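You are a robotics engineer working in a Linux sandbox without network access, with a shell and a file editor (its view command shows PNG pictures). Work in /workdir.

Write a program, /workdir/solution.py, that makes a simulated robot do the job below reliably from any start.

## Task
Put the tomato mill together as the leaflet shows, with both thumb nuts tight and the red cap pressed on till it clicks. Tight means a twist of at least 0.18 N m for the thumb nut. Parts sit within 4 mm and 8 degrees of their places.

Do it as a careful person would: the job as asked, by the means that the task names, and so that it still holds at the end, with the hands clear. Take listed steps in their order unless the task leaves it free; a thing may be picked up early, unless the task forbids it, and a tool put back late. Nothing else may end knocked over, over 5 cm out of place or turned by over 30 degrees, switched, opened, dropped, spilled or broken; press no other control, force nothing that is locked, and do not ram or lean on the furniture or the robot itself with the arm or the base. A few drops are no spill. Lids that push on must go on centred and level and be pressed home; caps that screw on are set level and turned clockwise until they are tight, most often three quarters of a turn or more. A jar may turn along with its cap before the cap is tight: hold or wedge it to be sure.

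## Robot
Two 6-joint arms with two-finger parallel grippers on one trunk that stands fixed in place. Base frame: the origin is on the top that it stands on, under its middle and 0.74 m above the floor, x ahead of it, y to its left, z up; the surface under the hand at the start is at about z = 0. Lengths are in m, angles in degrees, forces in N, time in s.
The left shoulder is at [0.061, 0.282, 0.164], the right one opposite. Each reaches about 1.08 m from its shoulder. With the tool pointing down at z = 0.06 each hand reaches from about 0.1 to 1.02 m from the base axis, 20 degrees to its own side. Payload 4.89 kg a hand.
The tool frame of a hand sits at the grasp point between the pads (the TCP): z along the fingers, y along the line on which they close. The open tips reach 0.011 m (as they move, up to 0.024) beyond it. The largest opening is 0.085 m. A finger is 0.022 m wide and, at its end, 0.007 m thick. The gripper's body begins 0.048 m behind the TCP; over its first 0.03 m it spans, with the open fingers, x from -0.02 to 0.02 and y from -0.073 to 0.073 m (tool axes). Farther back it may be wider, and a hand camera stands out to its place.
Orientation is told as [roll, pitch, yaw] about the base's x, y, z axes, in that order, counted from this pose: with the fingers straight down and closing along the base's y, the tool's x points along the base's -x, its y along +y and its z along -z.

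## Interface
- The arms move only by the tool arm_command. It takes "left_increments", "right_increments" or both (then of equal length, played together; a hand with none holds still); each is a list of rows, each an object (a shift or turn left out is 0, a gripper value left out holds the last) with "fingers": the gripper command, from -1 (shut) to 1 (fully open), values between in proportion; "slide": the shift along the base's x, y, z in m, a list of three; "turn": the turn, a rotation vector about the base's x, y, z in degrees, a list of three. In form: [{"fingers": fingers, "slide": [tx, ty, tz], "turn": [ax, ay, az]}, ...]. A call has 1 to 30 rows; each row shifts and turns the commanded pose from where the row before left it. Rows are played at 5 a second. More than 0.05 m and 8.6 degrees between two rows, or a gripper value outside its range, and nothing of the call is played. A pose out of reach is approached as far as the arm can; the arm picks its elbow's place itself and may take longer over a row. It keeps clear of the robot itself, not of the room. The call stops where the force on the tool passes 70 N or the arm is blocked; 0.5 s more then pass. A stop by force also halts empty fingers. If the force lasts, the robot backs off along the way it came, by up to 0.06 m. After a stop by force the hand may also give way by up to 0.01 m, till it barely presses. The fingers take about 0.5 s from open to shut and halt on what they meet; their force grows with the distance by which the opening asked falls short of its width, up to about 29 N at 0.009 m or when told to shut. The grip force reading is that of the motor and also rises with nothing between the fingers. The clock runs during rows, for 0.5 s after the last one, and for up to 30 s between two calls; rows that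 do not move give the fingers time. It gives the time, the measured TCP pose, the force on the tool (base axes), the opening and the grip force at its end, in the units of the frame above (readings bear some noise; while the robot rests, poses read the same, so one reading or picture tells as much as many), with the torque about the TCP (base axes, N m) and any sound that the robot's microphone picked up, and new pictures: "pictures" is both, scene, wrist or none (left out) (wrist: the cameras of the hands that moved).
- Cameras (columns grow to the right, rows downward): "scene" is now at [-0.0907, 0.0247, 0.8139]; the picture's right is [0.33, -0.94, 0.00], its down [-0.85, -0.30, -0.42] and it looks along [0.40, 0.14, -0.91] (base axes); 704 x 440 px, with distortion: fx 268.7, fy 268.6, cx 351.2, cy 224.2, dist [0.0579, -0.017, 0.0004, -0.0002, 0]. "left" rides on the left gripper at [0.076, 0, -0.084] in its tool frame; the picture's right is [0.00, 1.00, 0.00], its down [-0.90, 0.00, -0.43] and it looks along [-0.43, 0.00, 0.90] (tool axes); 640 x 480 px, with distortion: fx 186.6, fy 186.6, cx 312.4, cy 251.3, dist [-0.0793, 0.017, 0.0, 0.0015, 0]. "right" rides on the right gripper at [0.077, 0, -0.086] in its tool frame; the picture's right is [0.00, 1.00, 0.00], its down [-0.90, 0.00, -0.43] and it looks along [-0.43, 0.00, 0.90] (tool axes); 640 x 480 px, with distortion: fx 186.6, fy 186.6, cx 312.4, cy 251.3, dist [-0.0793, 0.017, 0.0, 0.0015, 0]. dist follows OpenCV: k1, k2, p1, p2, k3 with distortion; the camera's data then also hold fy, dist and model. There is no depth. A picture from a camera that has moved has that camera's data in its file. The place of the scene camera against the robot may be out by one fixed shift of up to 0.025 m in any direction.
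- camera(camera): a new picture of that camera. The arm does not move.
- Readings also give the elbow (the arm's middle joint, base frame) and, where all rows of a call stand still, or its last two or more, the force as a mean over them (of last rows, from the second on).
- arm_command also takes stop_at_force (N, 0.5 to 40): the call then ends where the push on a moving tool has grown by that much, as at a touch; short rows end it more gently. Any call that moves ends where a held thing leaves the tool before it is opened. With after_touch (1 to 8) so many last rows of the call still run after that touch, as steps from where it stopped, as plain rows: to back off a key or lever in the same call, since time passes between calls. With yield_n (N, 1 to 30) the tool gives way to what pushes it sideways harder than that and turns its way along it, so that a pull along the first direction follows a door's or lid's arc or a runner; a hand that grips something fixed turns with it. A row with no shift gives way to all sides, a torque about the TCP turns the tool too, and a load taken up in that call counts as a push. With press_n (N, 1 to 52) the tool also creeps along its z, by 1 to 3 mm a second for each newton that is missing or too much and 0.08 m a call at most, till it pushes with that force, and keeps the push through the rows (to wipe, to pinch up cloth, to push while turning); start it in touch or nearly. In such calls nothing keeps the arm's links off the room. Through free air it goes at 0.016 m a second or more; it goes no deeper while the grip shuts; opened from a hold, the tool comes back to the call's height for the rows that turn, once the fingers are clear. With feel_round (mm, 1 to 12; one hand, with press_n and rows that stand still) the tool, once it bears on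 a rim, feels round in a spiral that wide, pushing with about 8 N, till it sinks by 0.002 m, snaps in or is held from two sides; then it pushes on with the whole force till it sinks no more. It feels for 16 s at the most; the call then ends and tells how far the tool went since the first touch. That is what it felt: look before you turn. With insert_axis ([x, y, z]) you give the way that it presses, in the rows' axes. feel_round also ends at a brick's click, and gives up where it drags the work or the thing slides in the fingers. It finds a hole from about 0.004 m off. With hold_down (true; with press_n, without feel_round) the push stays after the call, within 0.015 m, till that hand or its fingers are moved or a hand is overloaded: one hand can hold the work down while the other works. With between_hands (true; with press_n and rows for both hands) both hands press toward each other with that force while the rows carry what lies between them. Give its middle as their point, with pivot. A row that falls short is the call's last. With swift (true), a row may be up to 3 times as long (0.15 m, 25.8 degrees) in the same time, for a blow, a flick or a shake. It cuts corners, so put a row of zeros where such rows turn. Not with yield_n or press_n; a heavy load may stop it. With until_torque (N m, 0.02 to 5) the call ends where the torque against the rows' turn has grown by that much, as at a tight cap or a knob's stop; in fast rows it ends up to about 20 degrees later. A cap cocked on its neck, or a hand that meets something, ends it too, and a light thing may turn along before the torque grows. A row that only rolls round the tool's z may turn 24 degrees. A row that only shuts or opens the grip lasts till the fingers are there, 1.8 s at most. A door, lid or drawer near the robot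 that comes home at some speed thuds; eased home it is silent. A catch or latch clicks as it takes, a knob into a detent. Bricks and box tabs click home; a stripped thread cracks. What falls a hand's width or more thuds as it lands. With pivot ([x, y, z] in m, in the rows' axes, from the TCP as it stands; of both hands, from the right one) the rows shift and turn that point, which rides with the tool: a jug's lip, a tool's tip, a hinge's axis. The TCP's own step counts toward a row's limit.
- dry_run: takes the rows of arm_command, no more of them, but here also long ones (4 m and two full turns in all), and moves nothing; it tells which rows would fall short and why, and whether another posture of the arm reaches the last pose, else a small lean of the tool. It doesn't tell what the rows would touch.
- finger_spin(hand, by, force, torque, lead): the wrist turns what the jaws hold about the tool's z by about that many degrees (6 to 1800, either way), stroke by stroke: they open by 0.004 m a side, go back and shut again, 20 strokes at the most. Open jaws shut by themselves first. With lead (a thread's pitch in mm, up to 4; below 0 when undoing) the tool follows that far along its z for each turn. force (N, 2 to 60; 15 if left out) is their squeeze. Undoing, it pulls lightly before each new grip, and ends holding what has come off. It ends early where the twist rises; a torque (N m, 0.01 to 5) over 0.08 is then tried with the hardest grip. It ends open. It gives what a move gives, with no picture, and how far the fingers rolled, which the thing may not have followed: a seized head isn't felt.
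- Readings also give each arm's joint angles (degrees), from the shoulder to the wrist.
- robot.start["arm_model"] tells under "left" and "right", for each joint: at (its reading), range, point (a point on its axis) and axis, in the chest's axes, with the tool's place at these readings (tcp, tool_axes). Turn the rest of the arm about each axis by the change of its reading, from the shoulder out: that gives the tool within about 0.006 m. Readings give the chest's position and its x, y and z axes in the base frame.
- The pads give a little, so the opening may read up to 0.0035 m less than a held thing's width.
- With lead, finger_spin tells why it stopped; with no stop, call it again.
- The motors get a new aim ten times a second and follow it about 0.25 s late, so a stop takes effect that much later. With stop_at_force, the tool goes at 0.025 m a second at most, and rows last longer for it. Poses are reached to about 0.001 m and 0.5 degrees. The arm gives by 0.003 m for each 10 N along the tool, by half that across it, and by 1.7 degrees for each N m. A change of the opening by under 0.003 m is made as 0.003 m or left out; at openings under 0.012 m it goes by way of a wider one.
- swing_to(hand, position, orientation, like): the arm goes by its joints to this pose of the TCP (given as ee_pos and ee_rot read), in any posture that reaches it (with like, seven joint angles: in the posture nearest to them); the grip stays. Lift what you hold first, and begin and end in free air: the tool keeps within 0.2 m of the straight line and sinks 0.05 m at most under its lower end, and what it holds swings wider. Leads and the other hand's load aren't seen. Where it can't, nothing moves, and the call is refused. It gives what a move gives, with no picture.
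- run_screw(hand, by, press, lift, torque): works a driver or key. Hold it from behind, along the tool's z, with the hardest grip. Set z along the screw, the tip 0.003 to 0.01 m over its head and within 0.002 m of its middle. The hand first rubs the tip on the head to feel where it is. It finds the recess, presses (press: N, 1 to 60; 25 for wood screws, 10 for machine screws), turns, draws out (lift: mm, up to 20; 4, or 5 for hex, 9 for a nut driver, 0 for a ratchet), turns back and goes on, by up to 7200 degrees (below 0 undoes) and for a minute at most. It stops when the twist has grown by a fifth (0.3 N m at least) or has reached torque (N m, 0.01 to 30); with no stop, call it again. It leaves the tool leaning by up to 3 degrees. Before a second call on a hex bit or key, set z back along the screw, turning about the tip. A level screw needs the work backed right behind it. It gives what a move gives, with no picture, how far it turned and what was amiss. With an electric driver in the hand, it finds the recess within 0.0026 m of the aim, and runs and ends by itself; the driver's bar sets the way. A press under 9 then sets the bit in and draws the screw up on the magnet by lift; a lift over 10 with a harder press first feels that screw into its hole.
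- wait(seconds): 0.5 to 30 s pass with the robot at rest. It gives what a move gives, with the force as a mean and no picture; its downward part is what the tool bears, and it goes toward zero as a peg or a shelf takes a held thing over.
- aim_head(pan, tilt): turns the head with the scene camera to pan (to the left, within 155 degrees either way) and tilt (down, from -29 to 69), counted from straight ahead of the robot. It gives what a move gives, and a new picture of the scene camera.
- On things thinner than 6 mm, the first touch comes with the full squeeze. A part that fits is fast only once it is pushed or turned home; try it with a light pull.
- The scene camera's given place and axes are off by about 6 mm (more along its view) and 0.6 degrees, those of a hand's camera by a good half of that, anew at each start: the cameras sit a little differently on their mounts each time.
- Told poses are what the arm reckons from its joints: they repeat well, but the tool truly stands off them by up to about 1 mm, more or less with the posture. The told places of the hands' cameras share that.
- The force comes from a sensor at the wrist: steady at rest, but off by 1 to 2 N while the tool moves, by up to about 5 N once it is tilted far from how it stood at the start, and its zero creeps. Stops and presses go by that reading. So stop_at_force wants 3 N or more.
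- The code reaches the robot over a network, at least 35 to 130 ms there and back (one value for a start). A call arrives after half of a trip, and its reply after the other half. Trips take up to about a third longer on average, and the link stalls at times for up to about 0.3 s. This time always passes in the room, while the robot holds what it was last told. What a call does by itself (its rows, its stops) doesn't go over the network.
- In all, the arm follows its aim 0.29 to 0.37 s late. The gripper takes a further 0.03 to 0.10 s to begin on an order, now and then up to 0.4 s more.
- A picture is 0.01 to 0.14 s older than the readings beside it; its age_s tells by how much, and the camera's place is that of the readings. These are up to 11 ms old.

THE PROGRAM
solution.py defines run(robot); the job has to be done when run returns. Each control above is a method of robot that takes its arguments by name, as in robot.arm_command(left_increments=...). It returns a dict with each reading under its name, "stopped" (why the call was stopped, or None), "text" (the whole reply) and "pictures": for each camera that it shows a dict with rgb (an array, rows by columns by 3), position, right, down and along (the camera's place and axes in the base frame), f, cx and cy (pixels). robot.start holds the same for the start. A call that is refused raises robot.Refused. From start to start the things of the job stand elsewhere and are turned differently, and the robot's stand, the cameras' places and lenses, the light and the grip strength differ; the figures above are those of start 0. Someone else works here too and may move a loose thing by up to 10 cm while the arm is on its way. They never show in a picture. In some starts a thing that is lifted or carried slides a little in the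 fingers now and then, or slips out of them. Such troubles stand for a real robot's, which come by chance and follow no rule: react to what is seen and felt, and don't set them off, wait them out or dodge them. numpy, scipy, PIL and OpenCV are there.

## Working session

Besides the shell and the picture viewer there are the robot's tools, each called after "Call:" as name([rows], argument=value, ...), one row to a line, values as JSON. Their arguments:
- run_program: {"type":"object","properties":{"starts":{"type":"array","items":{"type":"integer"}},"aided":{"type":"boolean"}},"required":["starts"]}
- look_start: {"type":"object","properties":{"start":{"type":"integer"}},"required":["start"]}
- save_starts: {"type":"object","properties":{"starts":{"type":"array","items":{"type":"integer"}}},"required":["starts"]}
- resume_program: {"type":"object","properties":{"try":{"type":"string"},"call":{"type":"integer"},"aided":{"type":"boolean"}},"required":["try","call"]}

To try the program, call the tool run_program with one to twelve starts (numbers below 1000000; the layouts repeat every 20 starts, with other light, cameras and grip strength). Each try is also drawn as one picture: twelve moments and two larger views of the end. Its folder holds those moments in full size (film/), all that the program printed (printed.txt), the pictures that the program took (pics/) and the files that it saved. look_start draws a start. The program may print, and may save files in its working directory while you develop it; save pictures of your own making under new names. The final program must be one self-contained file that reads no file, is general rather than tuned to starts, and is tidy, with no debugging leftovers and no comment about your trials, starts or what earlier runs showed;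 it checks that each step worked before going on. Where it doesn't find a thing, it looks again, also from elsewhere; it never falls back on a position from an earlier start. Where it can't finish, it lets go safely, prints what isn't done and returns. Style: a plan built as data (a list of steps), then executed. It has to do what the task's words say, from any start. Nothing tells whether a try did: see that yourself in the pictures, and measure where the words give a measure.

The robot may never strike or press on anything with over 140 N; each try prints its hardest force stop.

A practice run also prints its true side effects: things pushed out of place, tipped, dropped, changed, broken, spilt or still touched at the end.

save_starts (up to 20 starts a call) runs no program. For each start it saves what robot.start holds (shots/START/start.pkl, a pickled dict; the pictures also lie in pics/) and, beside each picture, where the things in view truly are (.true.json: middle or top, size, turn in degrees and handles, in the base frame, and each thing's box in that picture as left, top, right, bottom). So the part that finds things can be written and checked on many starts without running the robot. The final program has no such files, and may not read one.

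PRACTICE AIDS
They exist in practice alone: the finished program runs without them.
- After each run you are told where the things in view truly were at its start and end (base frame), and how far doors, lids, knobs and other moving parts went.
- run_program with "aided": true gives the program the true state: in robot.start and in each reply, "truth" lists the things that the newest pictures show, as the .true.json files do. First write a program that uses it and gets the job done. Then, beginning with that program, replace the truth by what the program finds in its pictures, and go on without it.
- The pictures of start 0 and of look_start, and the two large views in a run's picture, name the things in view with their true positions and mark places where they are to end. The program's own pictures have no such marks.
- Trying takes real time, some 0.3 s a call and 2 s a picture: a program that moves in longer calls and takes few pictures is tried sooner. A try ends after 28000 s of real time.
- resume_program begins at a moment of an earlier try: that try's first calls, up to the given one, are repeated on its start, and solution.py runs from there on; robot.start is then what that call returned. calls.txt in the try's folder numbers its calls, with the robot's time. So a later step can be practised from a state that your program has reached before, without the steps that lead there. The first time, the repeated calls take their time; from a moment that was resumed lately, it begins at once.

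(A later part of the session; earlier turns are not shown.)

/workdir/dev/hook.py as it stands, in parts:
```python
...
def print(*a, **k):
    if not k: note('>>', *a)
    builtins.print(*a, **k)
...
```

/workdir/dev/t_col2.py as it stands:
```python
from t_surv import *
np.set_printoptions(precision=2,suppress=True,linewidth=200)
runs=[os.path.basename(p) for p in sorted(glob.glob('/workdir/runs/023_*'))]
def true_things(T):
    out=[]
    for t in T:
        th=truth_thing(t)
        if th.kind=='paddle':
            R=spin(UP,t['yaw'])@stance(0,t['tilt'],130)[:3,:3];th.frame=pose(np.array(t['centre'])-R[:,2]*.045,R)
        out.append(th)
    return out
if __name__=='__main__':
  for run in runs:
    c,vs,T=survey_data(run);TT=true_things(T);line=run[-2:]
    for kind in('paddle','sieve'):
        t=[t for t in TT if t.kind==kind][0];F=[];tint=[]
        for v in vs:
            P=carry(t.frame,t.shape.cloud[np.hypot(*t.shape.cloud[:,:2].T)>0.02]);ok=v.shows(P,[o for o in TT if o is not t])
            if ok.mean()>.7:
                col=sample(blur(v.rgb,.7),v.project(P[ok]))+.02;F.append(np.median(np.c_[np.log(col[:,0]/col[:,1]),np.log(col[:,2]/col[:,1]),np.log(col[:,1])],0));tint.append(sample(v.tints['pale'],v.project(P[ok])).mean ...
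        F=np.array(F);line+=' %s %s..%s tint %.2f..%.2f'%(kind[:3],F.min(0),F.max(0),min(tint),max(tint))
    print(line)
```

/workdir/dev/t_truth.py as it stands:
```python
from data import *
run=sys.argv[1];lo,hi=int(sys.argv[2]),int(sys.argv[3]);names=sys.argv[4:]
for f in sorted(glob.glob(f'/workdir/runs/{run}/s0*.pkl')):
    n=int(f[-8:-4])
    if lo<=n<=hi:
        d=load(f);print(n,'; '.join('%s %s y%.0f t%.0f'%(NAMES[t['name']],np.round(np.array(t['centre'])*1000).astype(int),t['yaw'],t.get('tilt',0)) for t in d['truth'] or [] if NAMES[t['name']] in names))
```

Call:
run_program(starts=[66,67,68,69,70,71,72,73,74,75,76,77], aided=true)

```text
start 66: the program ran to its end; ended at 783 s after 250 calls; force stops 0; side effects: none; picture: runs/027_start66/film.png
truly, at the start (base frame, m): sieve plate middle [0.083, 0.25, 0.01], turned 26.0 degrees; mill paddle middle [0.457, 0.119, 0.044], turned 172.0 degrees; coil spring middle [0.221, 0.376, 0.016], turned 124.0 degrees; mill bridge middle [0.315, -0.127, 0.016], turned -1.0 degrees; mill crank middle [0.234, -0.425, 0.023], turned 32.0 degrees; thumb nut middle [0.262, -0.204, 0.008], turned 69.0 degrees; thumb nut middle [0.309, -0.289, 0.008], turned 157.0 degrees; crank cap middle [0.386, 0.365, 0.009], turned -1.0 degrees; leaflet middle [0.642, 0.146, 0.133], turned -94.0 degrees; paddle holder middle [0.385, 0.255, 0.014], turned -90.0 degrees; mill bowl middle [0.29, 0.05, 0.077], turned -90.0 degrees
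truly, at the end (base frame, m): sieve plate middle [0.289, 0.049, 0.08], turned -4.0 degrees; mill paddle middle [0.289, 0.049, 0.12], turned -90.0 degrees; coil spring middle [0.288, 0.049, 0.113], turned 49.0 degrees; mill bridge middle [0.29, 0.05, 0.134], turned 89.0 degrees; mill crank middle [0.289, 0.014, 0.164], turned -90.0 degrees; thumb nut middle [0.289, -0.053, 0.146], turned 52.0 degrees; thumb nut middle [0.29, 0.151, 0.146], turned -158.0 degrees; crank cap middle [0.289, 0.049, 0.164], turned -107.0 degrees
The tomato mill is put together.

start 67: the program ran to its end; ended at 694 s after 291 calls; force stops 0; side effects: none; picture: runs/027_start67/film.png
truly, at the start (base frame, m): sieve plate middle [0.271, 0.199, 0.01], turned 173.0 degrees; mill paddle middle [0.526, 0.254, 0.043], turned 68.0 degrees; coil spring middle [0.479, 0.032, 0.016], turned 17.0 degrees; mill bridge middle [0.385, -0.186, 0.016], turned 16.0 degrees; mill crank middle [0.352, -0.317, 0.023], turned 91.0 degrees; thumb nut middle [0.442, -0.366, 0.008], turned -30.0 degrees; thumb nut middle [0.519, -0.352, 0.008], turned -65.0 degrees; crank cap middle [0.423, 0.336, 0.009], turned -166.0 degrees; mill bowl middle [0.34, 0.0, 0.077], turned -90.0 degrees; paddle holder middle [0.457, 0.205, 0.014], turned -107.0 degrees; leaflet middle [0.688, -0.063, 0.133], turned -88.0 degrees
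truly, at the end (base frame, m): sieve plate middle [0.341, 0.0, 0.08], turned 148.0 degrees; mill paddle middle [0.34, 0.0, 0.12], turned -88.0 degrees; coil spring middle [0.498, 0.014, 0.011], turned 44.0 degrees; mill bridge middle [0.385, -0.186, 0.016], turned 16.0 degrees; mill crank middle [0.352, -0.317, 0.023], turned 91.0 degrees; thumb nut middle [0.442, -0.366, 0.008], turned -30.0 degrees; thumb nut middle [0.519, -0.352, 0.008], turned -65.0 degrees; crank cap middle [0.423, 0.336, 0.009], turned -166.0 degrees; paddle holder middle [0.457, 0.205, 0.014], turned -107.0 degrees; mill bowl middle [0.34, 0.0, 0.077], turned -90.0 degrees; leaflet middle [0.688, -0.063, 0.133], turned -88.0 degrees
Trouble in 'put the spring over the shaft': it slipped out of the fingers.
Trouble in 'put the spring over the shaft': the spring is not to be found.
Trouble in 'put the spring over the shaft': the spring is not where it was.
Trouble in 'put the spring over the shaft': the spring is not to be found.
Trouble in 'put the spring over the shaft': the spring is not where it was.
Trouble in 'put the spring over the shaft': the spring is not where it was.
Trouble in 'put the spring over the shaft': the spring is not between the fingers.
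Trouble in 'put the spring over the shaft': the spring is not to be found.
Not done: put the spring over the shaft; lay the bridge over the shaft and the studs; put the first thumb nut on its stud; tighten the first thumb nut; put the second thumb nut on its stud; tighten the second thumb nut; put the crank on the shaft; put the cap on the shaft; press the cap till it clicks; look the mill over and stand clear.

start 68: the program ran to its end; ended at 304 s after 110 calls; force stops 4, the hardest at 70 N; side effects: none; picture: runs/027_start68/film.png
truly, at the start (base frame, m): sieve plate middle [0.169, 0.248, 0.01], turned -102.0 degrees; mill paddle middle [0.552, 0.422, 0.044], turned -92.0 degrees; coil spring middle [0.302, 0.444, 0.016], turned -29.0 degrees; mill bridge middle [0.265, -0.072, 0.016], turned 9.0 degrees; mill crank middle [0.452, -0.314, 0.023], turned -102.0 degrees; thumb nut middle [0.363, -0.24, 0.008], turned -32.0 degrees; thumb nut middle [0.375, -0.167, 0.008], turned 63.0 degrees; crank cap middle [0.373, 0.312, 0.009], turned -47.0 degrees; leaflet middle [0.652, 0.021, 0.133], turned -98.0 degrees; paddle holder middle [0.459, 0.352, 0.014], turned -105.0 degrees; mill bowl middle [0.34, 0.1, 0.077], turned -90.0 degrees; bridge holder middle [0.265, -0.072, 0.006], turned -81.0 degrees
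truly, at the end (base frame, m): sieve plate middle [0.169, 0.248, 0.01], turned -102.0 degrees; mill paddle middle [0.552, 0.422, 0.044], turned -92.0 degrees; coil spring middle [0.302, 0.444, 0.016], turned -29.0 degrees; mill bridge middle [0.265, -0.072, 0.016], turned 9.0 degrees; mill crank middle [0.452, -0.314, 0.023], turned -102.0 degrees; thumb nut middle [0.363, -0.24, 0.008], turned -32.0 degrees; thumb nut middle [0.375, -0.167, 0.008], turned 63.0 degrees; crank cap middle [0.373, 0.312, 0.009], turned -47.0 degrees; leaflet middle [0.652, 0.021, 0.133], turned -98.0 degrees
Trouble in 'lay the sieve plate in the bowl': the sieve is not where it was.
Trouble in 'lay the sieve plate in the bowl': no hand can take the sieve.
Trouble in 'lay the sieve plate in the bowl': the sieve is not to be found.
Trouble in 'lay the sieve plate in the bowl': the right arm was stopped on its way.
Trouble in 'lay the sieve plate in the bowl': the right arm was stopped on its way.
Trouble in 'lay the sieve plate in the bowl': the right arm was stopped on its way.
Trouble in 'lay the sieve plate in the bowl': the right arm was stopped on its way.
Trouble in 'lay the sieve plate in the bowl': the right arm was stopped on its way.
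Not done: lay the sieve plate in the bowl; stand the paddle in the sieve plate; put the spring over the shaft; lay the bridge over the shaft and the studs; put the first thumb nut on its stud; tighten the first thumb nut; put the second thumb nut on its stud; tighten the second thumb nut; put the crank on the shaft; put the cap on the shaft; press the cap till it clicks; look the mill over and stand clear.

start 69: the program ran to its end; ended at 790 s after 266 calls; force stops 0; side effects: none; picture: runs/027_start69/film.png
truly, at the start (base frame, m): sieve plate middle [0.15, 0.288, 0.01], turned -103.0 degrees; mill paddle middle [0.368, 0.504, 0.044], turned 13.0 degrees; coil spring middle [0.306, 0.305, 0.016], turned -91.0 degrees; mill bridge middle [0.331, -0.083, 0.016], turned 17.0 degrees; mill crank middle [0.134, -0.193, 0.023], turned 73.0 degrees; thumb nut middle [0.345, -0.265, 0.008], turned 94.0 degrees; thumb nut middle [0.435, -0.213, 0.008], turned -149.0 degrees; crank cap middle [0.207, 0.441, 0.009], turned -136.0 degrees; leaflet middle [0.654, 0.03, 0.133], turned -103.0 degrees; bridge holder middle [0.331, -0.083, 0.006], turned -73.0 degrees; mill bowl middle [0.34, 0.1, 0.077], turned -90.0 degrees
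truly, at the end (base frame, m): sieve plate middle [0.34, 0.1, 0.08], turned -157.0 degrees; mill paddle middle [0.34, 0.099, 0.12], turned -90.0 degrees; coil spring middle [0.339, 0.099, 0.113], turned -120.0 degrees; mill bridge middle [0.34, 0.099, 0.134], turned -90.0 degrees; mill crank middle [0.34, 0.064, 0.164], turned -90.0 degrees; thumb nut middle [0.339, 0.202, 0.146], turned 128.0 degrees; thumb nut middle [0.34, -0.002, 0.146], turned -173.0 degrees; crank cap middle [0.34, 0.099, 0.164], turned 32.0 degrees
The tomato mill is put together.

start 70: the program ran to its end; ended at 839 s after 332 calls; force stops 0; side effects: none; picture: runs/027_start70/film.png
truly, at the start (base frame, m): sieve plate middle [0.112, 0.14, 0.01], turned -25.0 degrees; mill paddle middle [0.369, 0.168, 0.051], turned 97.0 degrees; coil spring middle [0.206, 0.254, 0.016], turned 124.0 degrees; mill bridge middle [0.314, -0.226, 0.016], turned 4.0 degrees; mill crank middle [0.112, -0.267, 0.023], turned -97.0 degrees; thumb nut middle [0.468, -0.224, 0.008], turned 12.0 degrees; thumb nut middle [0.354, -0.301, 0.008], turned 35.0 degrees; crank cap middle [0.349, 0.306, 0.009], turned -25.0 degrees; leaflet middle [0.632, -0.172, 0.133], turned -90.0 degrees; mill bowl middle [0.29, -0.05, 0.077], turned -90.0 degrees; paddle holder middle [0.368, 0.202, 0.014], turned -80.0 degrees; bridge holder middle [0.314, -0.226, 0.006], turned -86.0 degrees
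truly, at the end (base frame, m): sieve plate middle [0.29, -0.051, 0.08], turned -23.0 degrees; mill paddle middle [0.29, -0.051, 0.12], turned -89.0 degrees; coil spring middle [0.29, -0.051, 0.113], turned 138.0 degrees; mill bridge middle [0.291, -0.051, 0.134], turned -90.0 degrees; mill crank middle [0.291, -0.086, 0.164], turned -89.0 degrees; thumb nut middle [0.29, 0.052, 0.146], turned 7.0 degrees; thumb nut middle [0.29, -0.152, 0.146], turned 23.0 degrees; crank cap middle [0.29, -0.051, 0.164], turned -115.0 degrees
The tomato mill is put together.

start 71: the program ran to its end; ended at 699 s after 239 calls; force stops 0; side effects: none; picture: runs/027_start71/film.png
truly, at the start (base frame, m): sieve plate middle [0.154, 0.271, 0.01], turned -163.0 degrees; mill paddle middle [0.507, 0.425, 0.044], turned -101.0 degrees; coil spring middle [0.361, 0.53, 0.016], turned -89.0 degrees; mill bridge middle [0.277, -0.031, 0.016], turned -5.0 degrees; mill crank middle [0.493, 0.082, 0.023], turned 9.0 degrees; thumb nut middle [0.45, -0.163, 0.008], turned 148.0 degrees; thumb nut middle [0.341, -0.133, 0.008], turned 35.0 degrees; crank cap middle [0.243, 0.447, 0.009], turned -142.0 degrees; leaflet middle [0.684, 0.104, 0.133], turned -81.0 degrees; paddle holder middle [0.404, 0.379, 0.014], turned -114.0 degrees
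truly, at the end (base frame, m): sieve plate middle [0.344, 0.149, 0.08], turned 170.0 degrees; mill paddle middle [0.344, 0.149, 0.12], turned -93.0 degrees; coil spring middle [0.343, 0.149, 0.113], turned -136.0 degrees; mill bridge middle [0.345, 0.148, 0.134], turned -92.0 degrees; mill crank middle [0.493, 0.082, 0.023], turned 9.0 degrees; thumb nut middle [0.45, -0.163, 0.008], turned 148.0 degrees; thumb nut middle [0.34, 0.047, 0.146], turned -18.0 degrees; crank cap middle [0.243, 0.447, 0.009], turned -142.0 degrees; mill bowl middle [0.344, 0.149, 0.077], turned -92.0 degrees; bridge holder middle [0.277, -0.031, 0.006], turned -95.0 degrees; leaflet middle [0.684, 0.104, 0.133], turned -81.0 degrees; paddle holder middle [0.404, 0.379, 0.014], turned -114.0 degrees
Trouble in 'put the first thumb nut on its stud': it slipped out of the fingers.
Trouble in 'tighten the first thumb nut': the first nut does not come tight.
Trouble in 'tighten the first thumb nut': the first nut does not come tight.
Trouble in 'tighten the first thumb nut': the first nut does not come tight.
Not done: tighten the first thumb nut; put the second thumb nut on its stud; tighten the second thumb nut; put the crank on the shaft; put the cap on the shaft; press the cap till it clicks; look the mill over and stand clear.

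start 72: the program ran to its end; ended at 833 s after 258 calls; force stops 0; side effects: none; picture: runs/027_start72/film.png
truly, at the start (base frame, m): sieve plate middle [0.101, 0.208, 0.01], turned -70.0 degrees; mill paddle middle [0.357, 0.372, 0.044], turned 91.0 degrees; coil spring middle [0.193, 0.087, 0.016], turned 75.0 degrees; mill bridge middle [0.391, -0.182, 0.016], turned 0.0 degrees; mill crank middle [0.229, -0.281, 0.023], turned -48.0 degrees; thumb nut middle [0.483, -0.245, 0.008], turned -107.0 degrees; thumb nut middle [0.555, -0.033, 0.008], turned 49.0 degrees; crank cap middle [0.489, 0.104, 0.009], turned 72.0 degrees; leaflet middle [0.698, -0.118, 0.133], turned -90.0 degrees; bridge holder middle [0.391, -0.182, 0.006], turned -90.0 degrees; mill bowl middle [0.34, 0.0, 0.077], turned -90.0 degrees; paddle holder middle [0.435, 0.205, 0.014], turned -90.0 degrees
truly, at the end (base frame, m): sieve plate middle [0.339, 0.0, 0.08], turned -101.0 degrees; mill paddle middle [0.339, -0.001, 0.12], turned -91.0 degrees; coil spring middle [0.339, 0.0, 0.113], turned 76.0 degrees; mill bridge middle [0.339, -0.001, 0.134], turned 90.0 degrees; mill crank middle [0.338, -0.036, 0.164], turned -91.0 degrees; thumb nut middle [0.34, 0.102, 0.146], turned -84.0 degrees; thumb nut middle [0.339, -0.102, 0.146], turned 33.0 degrees; crank cap middle [0.339, -0.001, 0.164], turned 86.0 degrees
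The tomato mill is put together.

start 73: the program ran to its end; ended at 974 s after 331 calls; force stops 0; side effects: none; picture: runs/027_start73/film.png
truly, at the start (base frame, m): sieve plate middle [0.135, 0.246, 0.01], turned -91.0 degrees; mill paddle middle [0.38, 0.235, 0.044], turned -52.0 degrees; coil spring middle [0.16, 0.105, 0.016], turned -15.0 degrees; mill bridge middle [0.291, -0.189, 0.016], turned -10.0 degrees; mill crank middle [0.48, -0.019, 0.023], turned -85.0 degrees; thumb nut middle [0.516, -0.183, 0.008], turned 165.0 degrees; thumb nut middle [0.165, -0.278, 0.008], turned 180.0 degrees; crank cap middle [0.469, 0.09, 0.009], turned -155.0 degrees; mill bowl middle [0.34, 0.0, 0.077], turned -90.0 degrees; paddle holder middle [0.442, 0.222, 0.014], turned -96.0 degrees; leaflet middle [0.707, 0.001, 0.133], turned -90.0 degrees; bridge holder middle [0.291, -0.189, 0.006], turned -100.0 degrees
truly, at the end (base frame, m): sieve plate middle [0.34, 0.0, 0.08], turned -114.0 degrees; mill paddle middle [0.34, 0.0, 0.12], turned -90.0 degrees; coil spring middle [0.341, -0.001, 0.113], turned -30.0 degrees; mill bridge middle [0.34, -0.001, 0.134], turned 90.0 degrees; mill crank middle [0.34, -0.036, 0.164], turned -90.0 degrees; thumb nut middle [0.339, 0.102, 0.146], turned 152.0 degrees; thumb nut middle [0.34, -0.102, 0.146], turned -178.0 degrees; crank cap middle [0.34, -0.001, 0.164], turned -126.0 degrees
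Trouble in 'lay the sieve plate in the bowl': it slipped out of the fingers.
Trouble in 'lay the sieve plate in the bowl': the sieve is not between the fingers.
Trouble in 'put the crank on the shaft': it slipped out of the fingers.
The tomato mill is put together.

start 74: the program ran to its end; ended at 857 s after 273 calls; force stops 0; side effects: none; picture: runs/027_start74/film.png
truly, at the start (base frame, m): sieve plate middle [0.117, 0.212, 0.01], turned -90.0 degrees; mill paddle middle [0.37, 0.246, 0.059], turned -78.0 degrees; coil spring middle [0.413, 0.099, 0.016], turned -61.0 degrees; mill bridge middle [0.369, -0.188, 0.016], turned -18.0 degrees; mill crank middle [0.094, -0.274, 0.023], turned 73.0 degrees; thumb nut middle [0.384, -0.329, 0.008], turned -163.0 degrees; thumb nut middle [0.315, -0.28, 0.008], turned 76.0 degrees; crank cap middle [0.252, 0.314, 0.009], turned 52.0 degrees; leaflet middle [0.606, 0.024, 0.133], turned -88.0 degrees; mill bowl middle [0.29, 0.0, 0.077], turned -90.0 degrees; paddle holder middle [0.37, 0.246, 0.014], turned -78.0 degrees
truly, at the end (base frame, m): sieve plate middle [0.289, -0.001, 0.08], turned -112.0 degrees; mill paddle middle [0.289, 0.0, 0.12], turned -90.0 degrees; coil spring middle [0.289, 0.0, 0.113], turned 165.0 degrees; mill bridge middle [0.289, 0.001, 0.134], turned 90.0 degrees; mill crank middle [0.289, -0.035, 0.164], turned -90.0 degrees; thumb nut middle [0.29, 0.102, 0.146], turned -109.0 degrees; thumb nut middle [0.289, -0.102, 0.146], turned 87.0 degrees; crank cap middle [0.289, 0.0, 0.164], turned -9.0 degrees
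The tomato mill is put together.

start 75: the program ran to its end; ended at 917 s after 343 calls; force stops 0; side effects: none; picture: runs/027_start75/film.png
truly, at the start (base frame, m): sieve plate middle [0.068, 0.179, 0.01], turned 52.0 degrees; mill paddle middle [0.418, 0.165, 0.052], turned 81.0 degrees; coil spring middle [0.306, 0.31, 0.016], turned -111.0 degrees; mill bridge middle [0.388, -0.265, 0.016], turned -15.0 degrees; mill crank middle [0.302, -0.422, 0.023], turned -134.0 degrees; thumb nut middle [0.416, -0.019, 0.008], turned -74.0 degrees; thumb nut middle [0.219, -0.24, 0.008], turned -9.0 degrees; crank cap middle [0.222, 0.152, 0.009], turned 124.0 degrees; leaflet middle [0.604, 0.069, 0.133], turned -89.0 degrees; bridge holder middle [0.388, -0.265, 0.006], turned -105.0 degrees; paddle holder middle [0.368, 0.175, 0.014], turned -98.0 degrees; mill bowl middle [0.29, -0.05, 0.077], turned -90.0 degrees
truly, at the end (base frame, m): sieve plate middle [0.289, -0.05, 0.08], turned 67.0 degrees; mill paddle middle [0.29, -0.05, 0.12], turned -89.0 degrees; coil spring middle [0.29, -0.05, 0.113], turned -155.0 degrees; mill bridge middle [0.289, -0.051, 0.134], turned -90.0 degrees; mill crank middle [0.29, -0.086, 0.164], turned -90.0 degrees; thumb nut middle [0.289, 0.052, 0.146], turned 4.0 degrees; thumb nut middle [0.29, -0.152, 0.146], turned -12.0 degrees; crank cap middle [0.29, -0.051, 0.164], turned 154.0 degrees
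Trouble in 'lay the sieve plate in the bowl': it slipped out of the fingers.
Trouble in 'lay the sieve plate in the bowl': it slipped out of the fingers.
Trouble in 'put the first thumb nut on its stud': it slipped out of the fingers.
Trouble in 'put the first thumb nut on its stud': it slipped out of the fingers.
Trouble in 'put the second thumb nut on its stud': it slipped out of the fingers.
The tomato mill is put together.

start 76: the program ran to its end; ended at 824 s after 277 calls; force stops 0; side effects: none; picture: runs/027_start76/film.png
truly, at the start (base frame, m): sieve plate middle [0.192, 0.381, 0.01], turned -93.0 degrees; mill paddle middle [0.457, 0.292, 0.044], turned 162.0 degrees; coil spring middle [0.148, 0.193, 0.016], turned -131.0 degrees; mill bridge middle [0.319, -0.076, 0.016], turned -14.0 degrees; mill crank middle [0.217, -0.298, 0.023], turned -99.0 degrees; thumb nut middle [0.433, -0.214, 0.008], turned 91.0 degrees; thumb nut middle [0.265, -0.195, 0.008], turned 168.0 degrees; crank cap middle [0.337, 0.458, 0.009], turned 43.0 degrees; leaflet middle [0.639, 0.058, 0.133], turned -90.0 degrees; mill bowl middle [0.34, 0.1, 0.077], turned -90.0 degrees; bridge holder middle [0.319, -0.076, 0.006], turned -104.0 degrees; paddle holder middle [0.387, 0.298, 0.014], turned -130.0 degrees
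truly, at the end (base frame, m): sieve plate middle [0.339, 0.1, 0.08], turned 158.0 degrees; mill paddle middle [0.339, 0.101, 0.12], turned -90.0 degrees; coil spring middle [0.339, 0.1, 0.113], turned -161.0 degrees; mill bridge middle [0.34, 0.101, 0.134], turned 90.0 degrees; mill crank middle [0.339, 0.065, 0.164], turned -90.0 degrees; thumb nut middle [0.34, 0.202, 0.146], turned 107.0 degrees; thumb nut middle [0.34, -0.002, 0.146], turned -179.0 degrees; crank cap middle [0.339, 0.101, 0.164], turned 14.0 degrees
Trouble in 'lay the bridge over the shaft and the studs': the fingers met something at the bridge.
The tomato mill is put together.

start 77: the program ran to its end; ended at 767 s after 258 calls; force stops 0; side effects: none; picture: runs/027_start77/film.png
truly, at the start (base frame, m): sieve plate middle [0.339, 0.241, 0.01], turned 62.0 degrees; mill paddle middle [0.542, 0.318, 0.044], turned -85.0 degrees; coil spring middle [0.244, 0.404, 0.016], turned -104.0 degrees; mill bridge middle [0.399, -0.229, 0.016], turned -32.0 degrees; mill crank middle [0.487, -0.068, 0.023], turned 120.0 degrees; thumb nut middle [0.124, -0.079, 0.008], turned -113.0 degrees; thumb nut middle [0.184, -0.284, 0.008], turned -138.0 degrees; crank cap middle [0.464, 0.422, 0.009], turned -131.0 degrees; mill bowl middle [0.34, 0.0, 0.077], turned -90.0 degrees; leaflet middle [0.679, -0.007, 0.133], turned -94.0 degrees; paddle holder middle [0.484, 0.196, 0.014], turned -77.0 degrees; bridge holder middle [0.399, -0.229, 0.006], turned -122.0 degrees
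truly, at the end (base frame, m): sieve plate middle [0.34, 0.0, 0.08], turned 32.0 degrees; mill paddle middle [0.34, 0.0, 0.12], turned -89.0 degrees; coil spring middle [0.339, -0.001, 0.113], turned 48.0 degrees; mill bridge middle [0.339, -0.001, 0.134], turned -89.0 degrees; mill crank middle [0.341, -0.036, 0.164], turned -89.0 degrees; thumb nut middle [0.339, 0.102, 0.146], turned -157.0 degrees; thumb nut middle [0.34, -0.102, 0.146], turned -126.0 degrees; crank cap middle [0.34, -0.001, 0.164], turned -146.0 degrees
The tomato mill is put together.
```

```bash
cd /workdir
cut -c1-330 runs/027_start68/trace.txt; echo; tail -22 runs/027_start68/log.txt | cut -c1-190
```

```text
[34] survey cpu 35 bowl [339. 100.   0.] m0.00; leaflet [553.  33.   0.] m0.66; bridge [264. -73.  11.] m0.79; bridge holder [264. -73.   0.] m0.00; paddle [173. 246.   1.] m0.34; crank [ 459. -281.    0.] m0.50; spring [301. 443.   0.] m0.69; first nut [ 374. -167.    0.] m0.58; second nut [ 363. -239.    0.] m0.39; cap [372. 3
[55] search sieve [541.14 413.96   0.  ] yaw 0.00 tilt 0.0 m0.32
[55] grasp sieve left (0, 0, 12) turn 15 lean 0 cost 1.5
>> Trouble in 'lay the sieve plate in the bowl': the sieve is not where it was.
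[79] search sieve [167.93 248.23   0.  ] yaw 0.00 tilt 0.0 m0.83
>> Trouble in 'lay the sieve plate in the bowl': no hand can take the sieve.
>> Trouble in 'lay the sieve plate in the bowl': the sieve is not to be found.
[103] grasp sieve right (0, 0, 12) turn 330 lean 0 cost 0.0
   [105 t=296] stops so far: 1, the hardest at 70 N / stopped in row 20 (right hand): the force on the tool passed its limit at 70 N (the readings are from after the stop)
>> Trouble in 'lay the sieve plate in the bowl': the right arm was stopped on its way.
[105] grasp sieve right (0, 0, 12) turn 15 lean 0 cost 1.2
   [106 t=297] stops so far: 2, the hardest at 70 N / stopped in row 4 (right hand): the force on the tool passed its limit at 70 N (the readings are from after the stop)
>> Trouble in 'lay the sieve plate in the bowl': the right arm was stopped on its way.
[106] grasp sieve right (0, 0, 12) turn 285 lean 0 cost 2.3
   [107 t=299] stops so far: 3, the hardest at 70 N / stopped in row 3 (right hand): the force on the tool passed its limit at 70 N (the readings are from after the stop)
>> Trouble in 'lay the sieve plate in the bowl': the right arm was stopped on its way.
[107] grasp sieve right (0, 0, 12) turn 60 lean 0 cost 3.5
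   [108 t=300] stops so far: 4, the hardest at 70 N / stopped in row 3 (right hand): the force on the tool passed its limit at 70 N (the readings are from after the stop)
>> Trouble in 'lay the sieve plate in the bowl': the right arm was stopped on its way.
[108] grasp sieve right (0, 0, 12) turn 240 lean 0 cost 4.5
   [109 t=303] the right wrist leant on something, up to 83 N / hardest press of base, trunk or arm so far: 83 N / stops so far: 5, the hardest at 70 N / stopped in row 4 (right hand): the arm was blocked (hand on something outside)
>> Trouble in 'lay the sieve plate in the bowl': the right arm was stopped on its way.
>> Not done: lay the sieve plate in the bowl; stand the paddle in the sieve plate; put the spring over the shaft; lay the bridge over the shaft and the studs; put the first thumb nut on its stud; tighten the first thumb nut; put the second thumb nut on its stud; tighten the second thumb nut; put the crank on the shaft; put the c

80 229.8 l 16 d [-168.67  425.07  -60.  ] [0.   0.   3.46] at [181.4 275.3 249.8] [0.0, 0.0, -116.8] F [-0.5, -0.5, -0.7] M [0.07, -0.08, 0.0] op 85.2 {}
82 236.3 l 28 d [-16.82 -56.64   0.  ] [  0.   0. 200.] at [165.  219.2 250. ] [0.0, -0.2, 83.5] F [0.0, -0.2, -0.1] M [0.04, 0.02, 0.02] op 85.2 {}
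84 240.3 l 13 d [255.49  81.57  60.  ] [  0.     0.   -83.46] at [420.2 300.2 310.3] [0.0, 0.0, 0.3] F [-0.2, -0.7, -0.8] M [0.1, -0.03, 0.01] op 85.2 {}
86 243.4 l 11 d [ -40. -280.    0.] [0. 0. 0.] at [379.5  20.  309.5] [0.2, 0.0, 0.3] F [0.1, 0.1, -0.6] M [-0.01, 0.02, 0.01] op 85.2 {}
88 246.8 l 12 d [ -80. -300.    0.] [  0.   0. -60.] at [ 299.7 -279.9  309.4] [0.2, 0.1, -59.9] F [0.2, 0.0, 0.0] M [0.03, 0.04, 0.02] op 85.2 {}
90 254.8 l 30 d [154.04 718.2    0.  ] [ 0.    0.   63.64] at [454.4 438.8 309.9] [-0.2, -0.2, 3.8] F [0.4, -0.5, -0.7] M [0.06, 0.05, 0.0] op 85.2 {}
91 256.4 l 4 d [-39.61  44.41  50.  ] [0.   0.   6.36] at [414.5 483.1 360. ] [0.1, -0.1, 10.2] F [0.0, -0.3, -0.6] M [0.07, 0.01, 0.01] op 85.2 {}
92 263.1 l 30 d [-778.81  243.86    0.  ] [  0.     0.   134.17] at [-364.8  727.3  359.9] [0.1, 0.0, 144.3] F [0.4, -0.4, -0.2] M [0.06, 0.07, -0.01] op 85.2 {}
93 264.3 l 2 d [-60.7  -26.37   0.  ] [0.   0.   5.83] at [-425.   700.8  359.3] [0.0, 0.0, 150.3] F [0.0, -0.3, -0.3] M [0.07, 0.01, 0.0] op 85.2 {}
94 271.0 r 30 d [820.3  154.63   0.  ] [  0.    0.  129.5] at [ 394.4 -545.2  359.5] [0.0, 0.3, -20.4] F [-0.5, 0.6, -0.6] M [-0.11, -0.07, 0.0] op 85.2 {}
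95 272.2 r 2 d [19.2  62.86  0.  ] [ 0.   0.  10.5] at [ 413.7 -482.3  359.7] [-0.1, 0.3, -10.0] F [-0.5, 0.6, -0.2] M [-0.11, -0.06, 0.0] op 85.2 {}
96 275.2 r 11 d [-64.43  32.41 -50.  ] [ 0.  0. 70.] at [ 349.1 -449.7  309.9] [0.0, 0.1, 60.1] F [0.2, 0.3, -0.5] M [-0.06, 0.02, 0.0] op 85.2 {}
98 279.5 r 17 d [150.  50.   0.] [   0.    0. -120.] at [ 499.4 -400.   310.1] [0.2, -0.1, -59.9] F [-0.7, 0.3, -0.5] M [-0.06, -0.1, 0.03] op 85.2 {}
100 282.8 r 12 d [-180.  300.    0.] [ 0.  0. 30.] at [318.6 -99.9 309.6] [0.0, -0.1, -30.1] F [0.3, 0.1, -0.5] M [-0.03, 0.06, 0.01] op 85.2 {}
102 287.9 r 21 d [ 30. 250.   0.] [  0.   0. 150.] at [349.2 150.6 310.1] [0.2, 0.0, 120.0] F [0.1, 0.2, -0.7] M [-0.04, 0.01, 0.0] op 85.2 {}
104 290.7 r 1 d [0. 0. 0.] [0. 0. 0.] at [349.3 150.5 310.1] [0.2, 0.0, 119.9] F [0.3, 0.2, -0.8] M [-0.02, 0.04, 0.01] op 42.0 {}
105 295.5 r 30 d [ 395.05 -788.81 -230.  ] [   0.    0. -150.] at [ 720.6 -245.9  302.1] [-5.8, -5.1, 32.0] F [-0.5, -0.1, -0.7] M [0.0, -0.08, -0.01] op 42.0 {}
106 297.2 r 14 d [  24.45 -392.91 -222.1 ] [  3.27   6.96 -16.74] at [ 737.  -298.6  249.9] [-4.2, -3.9, 29.3] F [-0.4, 0.3, -1.1] M [-0.06, -0.08, 0.01] op 42.0 {}
107 298.6 r 15 d [   8.05 -340.21 -169.9 ] [   4.68    1.71 -104.16] at [ 738.8 -309.4  239.5] [-4.7, -4.3, 25.9] F [-0.1, 0.6, -0.6] M [-0.09, 0.01, -0.02] op 42.0 {}
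108 300.1 r 11 d [   6.25 -329.41 -159.5 ] [ 0.5   6.25 34.28] at [ 743.7 -329.4  231.6] [-5.4, -4.6, 27.8] F [-0.4, 0.5, -0.5] M [-0.09, -0.06, 0.01] op 42.0 {}
109 302.8 r 21 d [   1.35 -309.41 -151.6 ] [   5.27   -0.52 -147.58] at [ 731.2 -342.3  225.2] [-4.8, -4.1, 18.7] F [0.7, 0.4, -0.3] M [-0.09, 0.11, -0.01] op 42.0 {}
110 304.0 r 2 d [ 0.  0. 30.] [0. 0. 0.] at [ 730.8 -342.1  255.5] [-4.8, -4.0, 18.7] F [-0.2, 0.4, -0.9] M [-0.07, -0.03, -0.01] op 42.0 {}
```

```bash
cd /workdir; grep -v 'touch$' runs/027_start71/trace.txt | cut -c1-190 | sed -n '/grasp first nut/,$p'; cd dev; python3 t_truth.py 027_start71 115 240 nut bowl
```

```text
[128] grasp first nut left (0, 0, 10.5) turn 315 lean 0 cost 0.0
[131] recheck first nut [ 341.06 -133.69    0.  ] yaw 0.00 tilt 0.0 m0.69
[136] picked first nut opening 24.8 t=286 held [ -0.62   0.   -28.1 ] yaw 44.80 tilt 0.2
   [137 t=288] heard: thud / stopped in row 5 (left hand): the held thing left the tool
>> Trouble in 'put the first thumb nut on its stud': it slipped out of the fingers.
[145] search first nut [ 316.72 -121.11    0.  ] yaw 0.00 tilt 0.0 m0.62
[145] grasp first nut left (0, 0, 10.5) turn 315 lean 0 cost 0.0
[148] recheck first nut [ 315.22 -120.27    0.  ] yaw 0.00 tilt 0.0 m0.65
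[152] picked first nut opening 24.4 t=313 held [ -0.08   0.   -28.1 ] yaw 45.10 tilt 0.0
[154] measure held [ -0.65   0.24 -28.76] yaw 45.10 tilt 0.0 m0.45 | bowl [344.45 148.55   0.2 ] yaw -92.00 tilt 0.0 m0.90
[157] measure held [ -0.21   0.61 -29.37] yaw 45.10 tilt 0.0 m0.43 | bowl [344.33 148.76   0.33] yaw -91.87 tilt 0.0 m0.87
   [160 t=323] 
[161] sink first nut short 6.1 off [-1.06  0.32] F [-1.5, 0.7, -1.1]
   [165 t=329] 
[166] sink first nut short -4.5 off [-2.06  1.02] F [-0.6, 0.3, 0.1]
[166] let_down True off [-2.06  1.02 -4.5 ]
[170] on_seat first nut True views 1 [102.04  -1.34 144.  ] yaw -0.00 tilt 0.0 m0.40 bowl m0.88 t=334
   [175 t=388] fingers rolled: 800.0 / strokes: 6
   [178 t=441] fingers rolled: 800.0 / strokes: 6
   [181 t=485] fingers rolled: 620.0 / strokes: 5
   [185 t=498] fingers rolled: 90.0 / strokes: 2
   [187 t=509] fingers rolled: 90.0 / strokes: 2
   [191 t=521] fingers rolled: 90.0 / strokes: 2
   [194 t=532] fingers rolled: 90.0 / strokes: 2
>> Trouble in 'tighten the first thumb nut': the first nut does not come tight.
   [200 t=548] fingers rolled: 90.0 / strokes: 2
   [203 t=560] fingers rolled: 90.0 / strokes: 2
   [205 t=570] fingers rolled: 90.0 / strokes: 2
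   [207 t=580] fingers rolled: 90.0 / strokes: 2
   [209 t=591] fingers rolled: 90.0 / strokes: 2
   [212 t=603] fingers rolled: 90.0 / strokes: 2
   [216 t=615] fingers rolled: 90.0 / strokes: 2
>> Trouble in 'tighten the first thumb nut': the first nut does not come tight.
   [223 t=631] fingers rolled: 90.0 / strokes: 2
   [225 t=642] fingers rolled: 90.0 / strokes: 2
   [227 t=652] fingers rolled: 90.0 / strokes: 2
   [229 t=663] fingers rolled: 90.0 / strokes: 2
   [231 t=673] fingers rolled: 90.0 / strokes: 2
   [234 t=685] fingers rolled: 90.0 / strokes: 2
   [236 t=696] fingers rolled: 90.0 / strokes: 2
>> Trouble in 'tighten the first thumb nut': the first nut does not come tight.
>> Not done: tighten the first thumb nut; put the second thumb nut on its stud; tighten the second thumb nut; put the crank on the shaft; put the cap on the shaft; press the cap till it clic
118 nut [ 450 -163    8] y148 t0; nut [ 341 -133    8] y35 t0; bowl [344 149  77] y-92 t0
121 nut [ 450 -163    8] y148 t0; nut [ 341 -133    8] y35 t0; bowl [344 149  77] y-92 t0
128 nut [ 450 -163    8] y148 t0; nut [ 341 -133    8] y35 t0; bowl [344 149  77] y-92 t0
131 nut [ 450 -163    8] y148 t0; nut [ 341 -133    8] y35 t0; bowl [344 149  77] y-92 t0
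141 nut [ 450 -163    8] y148 t0; nut [ 317 -121    8] y-165 t180; bowl [344 149  77] y-92 t0
143 nut [ 450 -163    8] y148 t0; nut [ 317 -121    8] y-165 t180; bowl [344 149  77] y-92 t0
145 nut [ 450 -163    8] y148 t0; nut [ 317 -121    8] y-165 t180; bowl [344 149  77] y-92 t0
148 nut [ 450 -163    8] y148 t0; nut [ 317 -121    8] y-165 t180; bowl [344 149  77] y-92 t0
154 nut [ 450 -163    8] y148 t0; nut [361  76 188] y-152 t180; bowl [344 149  77] y-92 t0
157 nut [ 450 -163    8] y148 t0; nut [343  45 169] y-152 t180; bowl [344 149  77] y-92 t0
170 nut [ 450 -163    8] y148 t0; nut [340  47 146] y-144 t180; bowl [344 149  77] y-92 t0
```

```bash
cd /workdir; for f in runs/027_*/trace.txt; do d=$(dirname $f); for n in $(grep 'left the tool' $f | sed 's/ *\[\([0-9]*\) .*/\1/'); do echo "${d: -2} $(grep "\[$n t=" $f | cut -c1-90) | $(grep "^$n " $d/log.txt | cut -c1-110)"; done; done
```

```text
67    [80 t=175] stopped in row 3 (left hand): the held thing left the tool | 80 174.9 l 3 d [ 0.  0. 40.] [0. 0. 0.] at [477.9  32.7  76. ] [0.0, -9.1, -150.2] F [1.4, 0.3, -0.9] M [-0.06
71    [137 t=288] heard: thud / stopped in row 5 (left hand): the held thing left the tool | 137 287.6 l 10 d [ 19.45 210.1  140.16] [-0.12 -0.16 12.78] at [358.2 -51.7 180.6] [-0.2, -0.7, -39.8] F [-0.5
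73    [49 t=142] stopped in row 5 (right hand): the held thing left the tool | 49 141.9 r 11 d [ 178.37 -221.38  139.95] [  0.22  -0.01 -30.49] at [229.8 158.9 169.2] [0.0, -0.2, 62.4] F [1
73    [243 t=812] stopped in row 8 (left hand): the held thing left the tool | 243 811.6 l 18 d [-110.    242.67  144.88] [  -0.02   -0.04 -122.53] at [ 439.9 -135.7  148.2] [0.1, -0.3, -21
75    [42 t=107] stopped in row 3 (left hand): the held thing left the tool | 42 107.2 l 3 d [ 0.  0. 40.] [0. 0. 0.] at [ 68.7 177.4  70.6] [-0.1, 9.2, -59.9] F [-0.3, 0.3, -0.1] M [-0.02
75    [58 t=136] stopped in row 3 (left hand): the held thing left the tool | 58 135.9 l 3 d [ 0.  0. 40.] [0. 0. 0.] at [ 68.7 177.2  70.5] [0.0, 8.9, -60.2] F [-0.6, -0.1, -0.3] M [0.03,
75    [153 t=297] stopped in row 4 (left hand): the held thing left the tool | 153 297.4 l 10 d [100.91 106.96 139.7 ] [-0.33  0.1   0.17] at [ 219.9 -239.5  151. ] [0.0, 0.2, -60.0] F [-0.
75    [170 t=327] heard: thud / stopped in row 5 (left hand): the held thing left the tool | 170 327.4 l 10 d [101.25 105.56 140.24] [-0.05  0.09 -0.03] at [ 230.5 -231.   174.9] [-0.2, -0.3, -60.2] F [-
75    [222 t=563] heard: thud / stopped in row 8 (left hand): the held thing left the tool | 222 563.1 l 23 d [-219.88 -221.77  -10.27] [ 0.05  0.17 90.34] at [388.8 -63.7 205. ] [0.1, -17.9, -133.3] F [
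```

View /workdir/runs/027_start68/film.png

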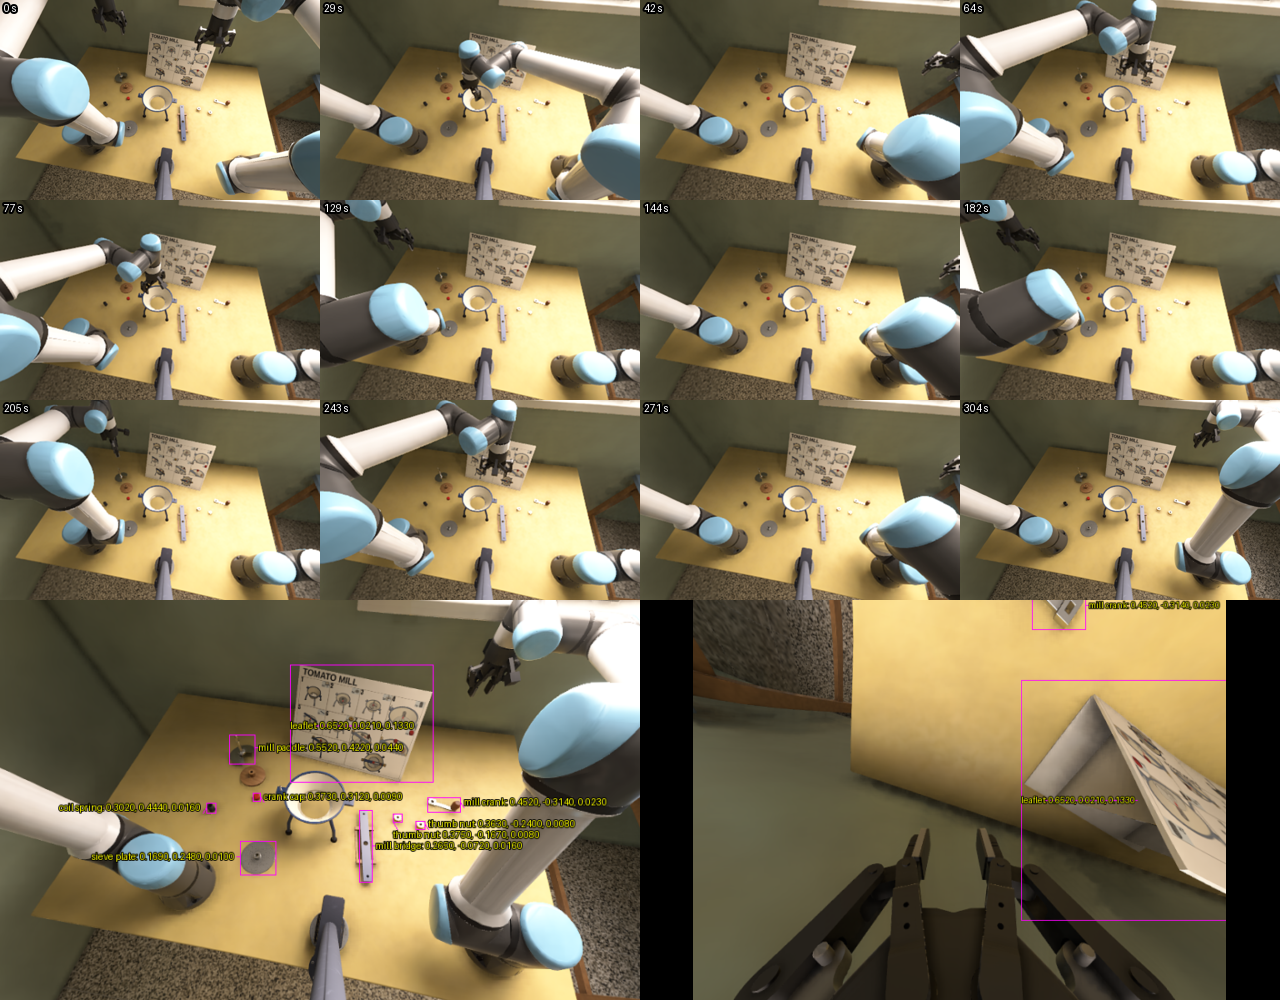

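```bash
cd /workdir; grep -h 'survey' runs/02[567]_*/trace.txt | python3 -c "
import sys,re,collections,numpy as np
D=collections.defaultdict(list)
for l in sys.stdin:
    ms=re.findall(r'([a-z][a-z ]*) \[.*?\] m([\d.]+)',l.split('cpu')[1]);names=[m[0].strip() for m in ms]
    for n,m in ms: D[n.strip()].append(float(m))
for k,v in D.items(): print(k,len(v),np.sort(v)[:8])
"; cat dev/t_find2.py
```

```text
bowl 26 [0. 0. 0. 0. 0. 0. 0. 0.]
leaflet 26 [0.66 0.73 0.74 0.75 0.76 0.78 0.8  0.8 ]
bridge 26 [0.68 0.75 0.75 0.75 0.76 0.76 0.76 0.76]
bridge holder 26 [0. 0. 0. 0. 0. 0. 0. 0.]
paddle 26 [0.34 0.42 0.44 0.44 0.45 0.48 0.48 0.49]
sieve 25 [0.62 0.68 0.7  0.72 0.73 0.74 0.74 0.75]
crank 26 [0.48 0.5  0.5  0.51 0.53 0.55 0.55 0.55]
spring 26 [0.5  0.67 0.69 0.73 0.75 0.75 0.76 0.77]
first nut 26 [0.51 0.58 0.58 0.59 0.59 0.61 0.62 0.62]
second nut 26 [0.39 0.45 0.46 0.48 0.48 0.49 0.5  0.52]
cap 26 [0.49 0.6  0.62 0.63 0.63 0.64 0.65 0.65]
paddle holder 26 [0.4  0.42 0.43 0.43 0.49 0.5  0.53 0.54]
from t_col2 import *
from multiprocessing import Pool
def one(run):
    if run in RUNS: vs,TT=prepared(run)
    else: c,vs,T=survey_data(run);TT=true_things(T)
    known=[];out=[];t00=time.time()
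    for k in ['bowl','leaflet']+[kind_of(n) for n in PARTS]+['paddle holder']:
        g=find(vs[:3] if k=='bowl' else vs,k,known);tt=[t for t in TT if t.kind==k]
        if not g: out.append(k[:3]+' NONE');continue
        if not tt: out.append(k[:3]+' ?');continue
        t=min(tt,key=lambda t:np.linalg.norm(t.middle-g.middle))
        if k=='bowl': known.append(t)
        else: known.append(g)
        e=np.linalg.norm(carry(g.frame,(0,0,.045))-t.t['centre'] if k=='paddle' else (g.frame-t.frame)[:3,3])*1e3
        dy=wrap(yaw_of(g.frame)-yaw_of(t.frame))*(len(LOOKS[k].yaws)>1)
        if k=='bridge': dy=wrap(2*dy)/2
        out.append('%s %s%.0f%s(%.0f)'%(k[:3],'!!' if e>(25 if k in('bowl','leaflet') else 5) or abs(dy)>10 else '',e,'/%.0f'%dy if abs(dy)>3 else '',g.merit*100))
    if os.environ.get('F'):
        out.append('| false')
        for k in [kind_of(n) for n in PARTS[:-1]]:
            g=find(vs,k,known);out.append('%s %.0f'%(k[:3],g.merit*100) if g else '')
    return run[-2:]+' %2.0fs '%(time.time()-t00)+' '.join(out)
if __name__=='__main__':
    rs=[os.path.basename(p) for a in sys.argv[1:] for p in sorted(glob.glob('/workdir/runs/%s*'%a))]
    with Pool(2) as p:
        for l in p.imap(one,rs): print(l,flush=True)
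```

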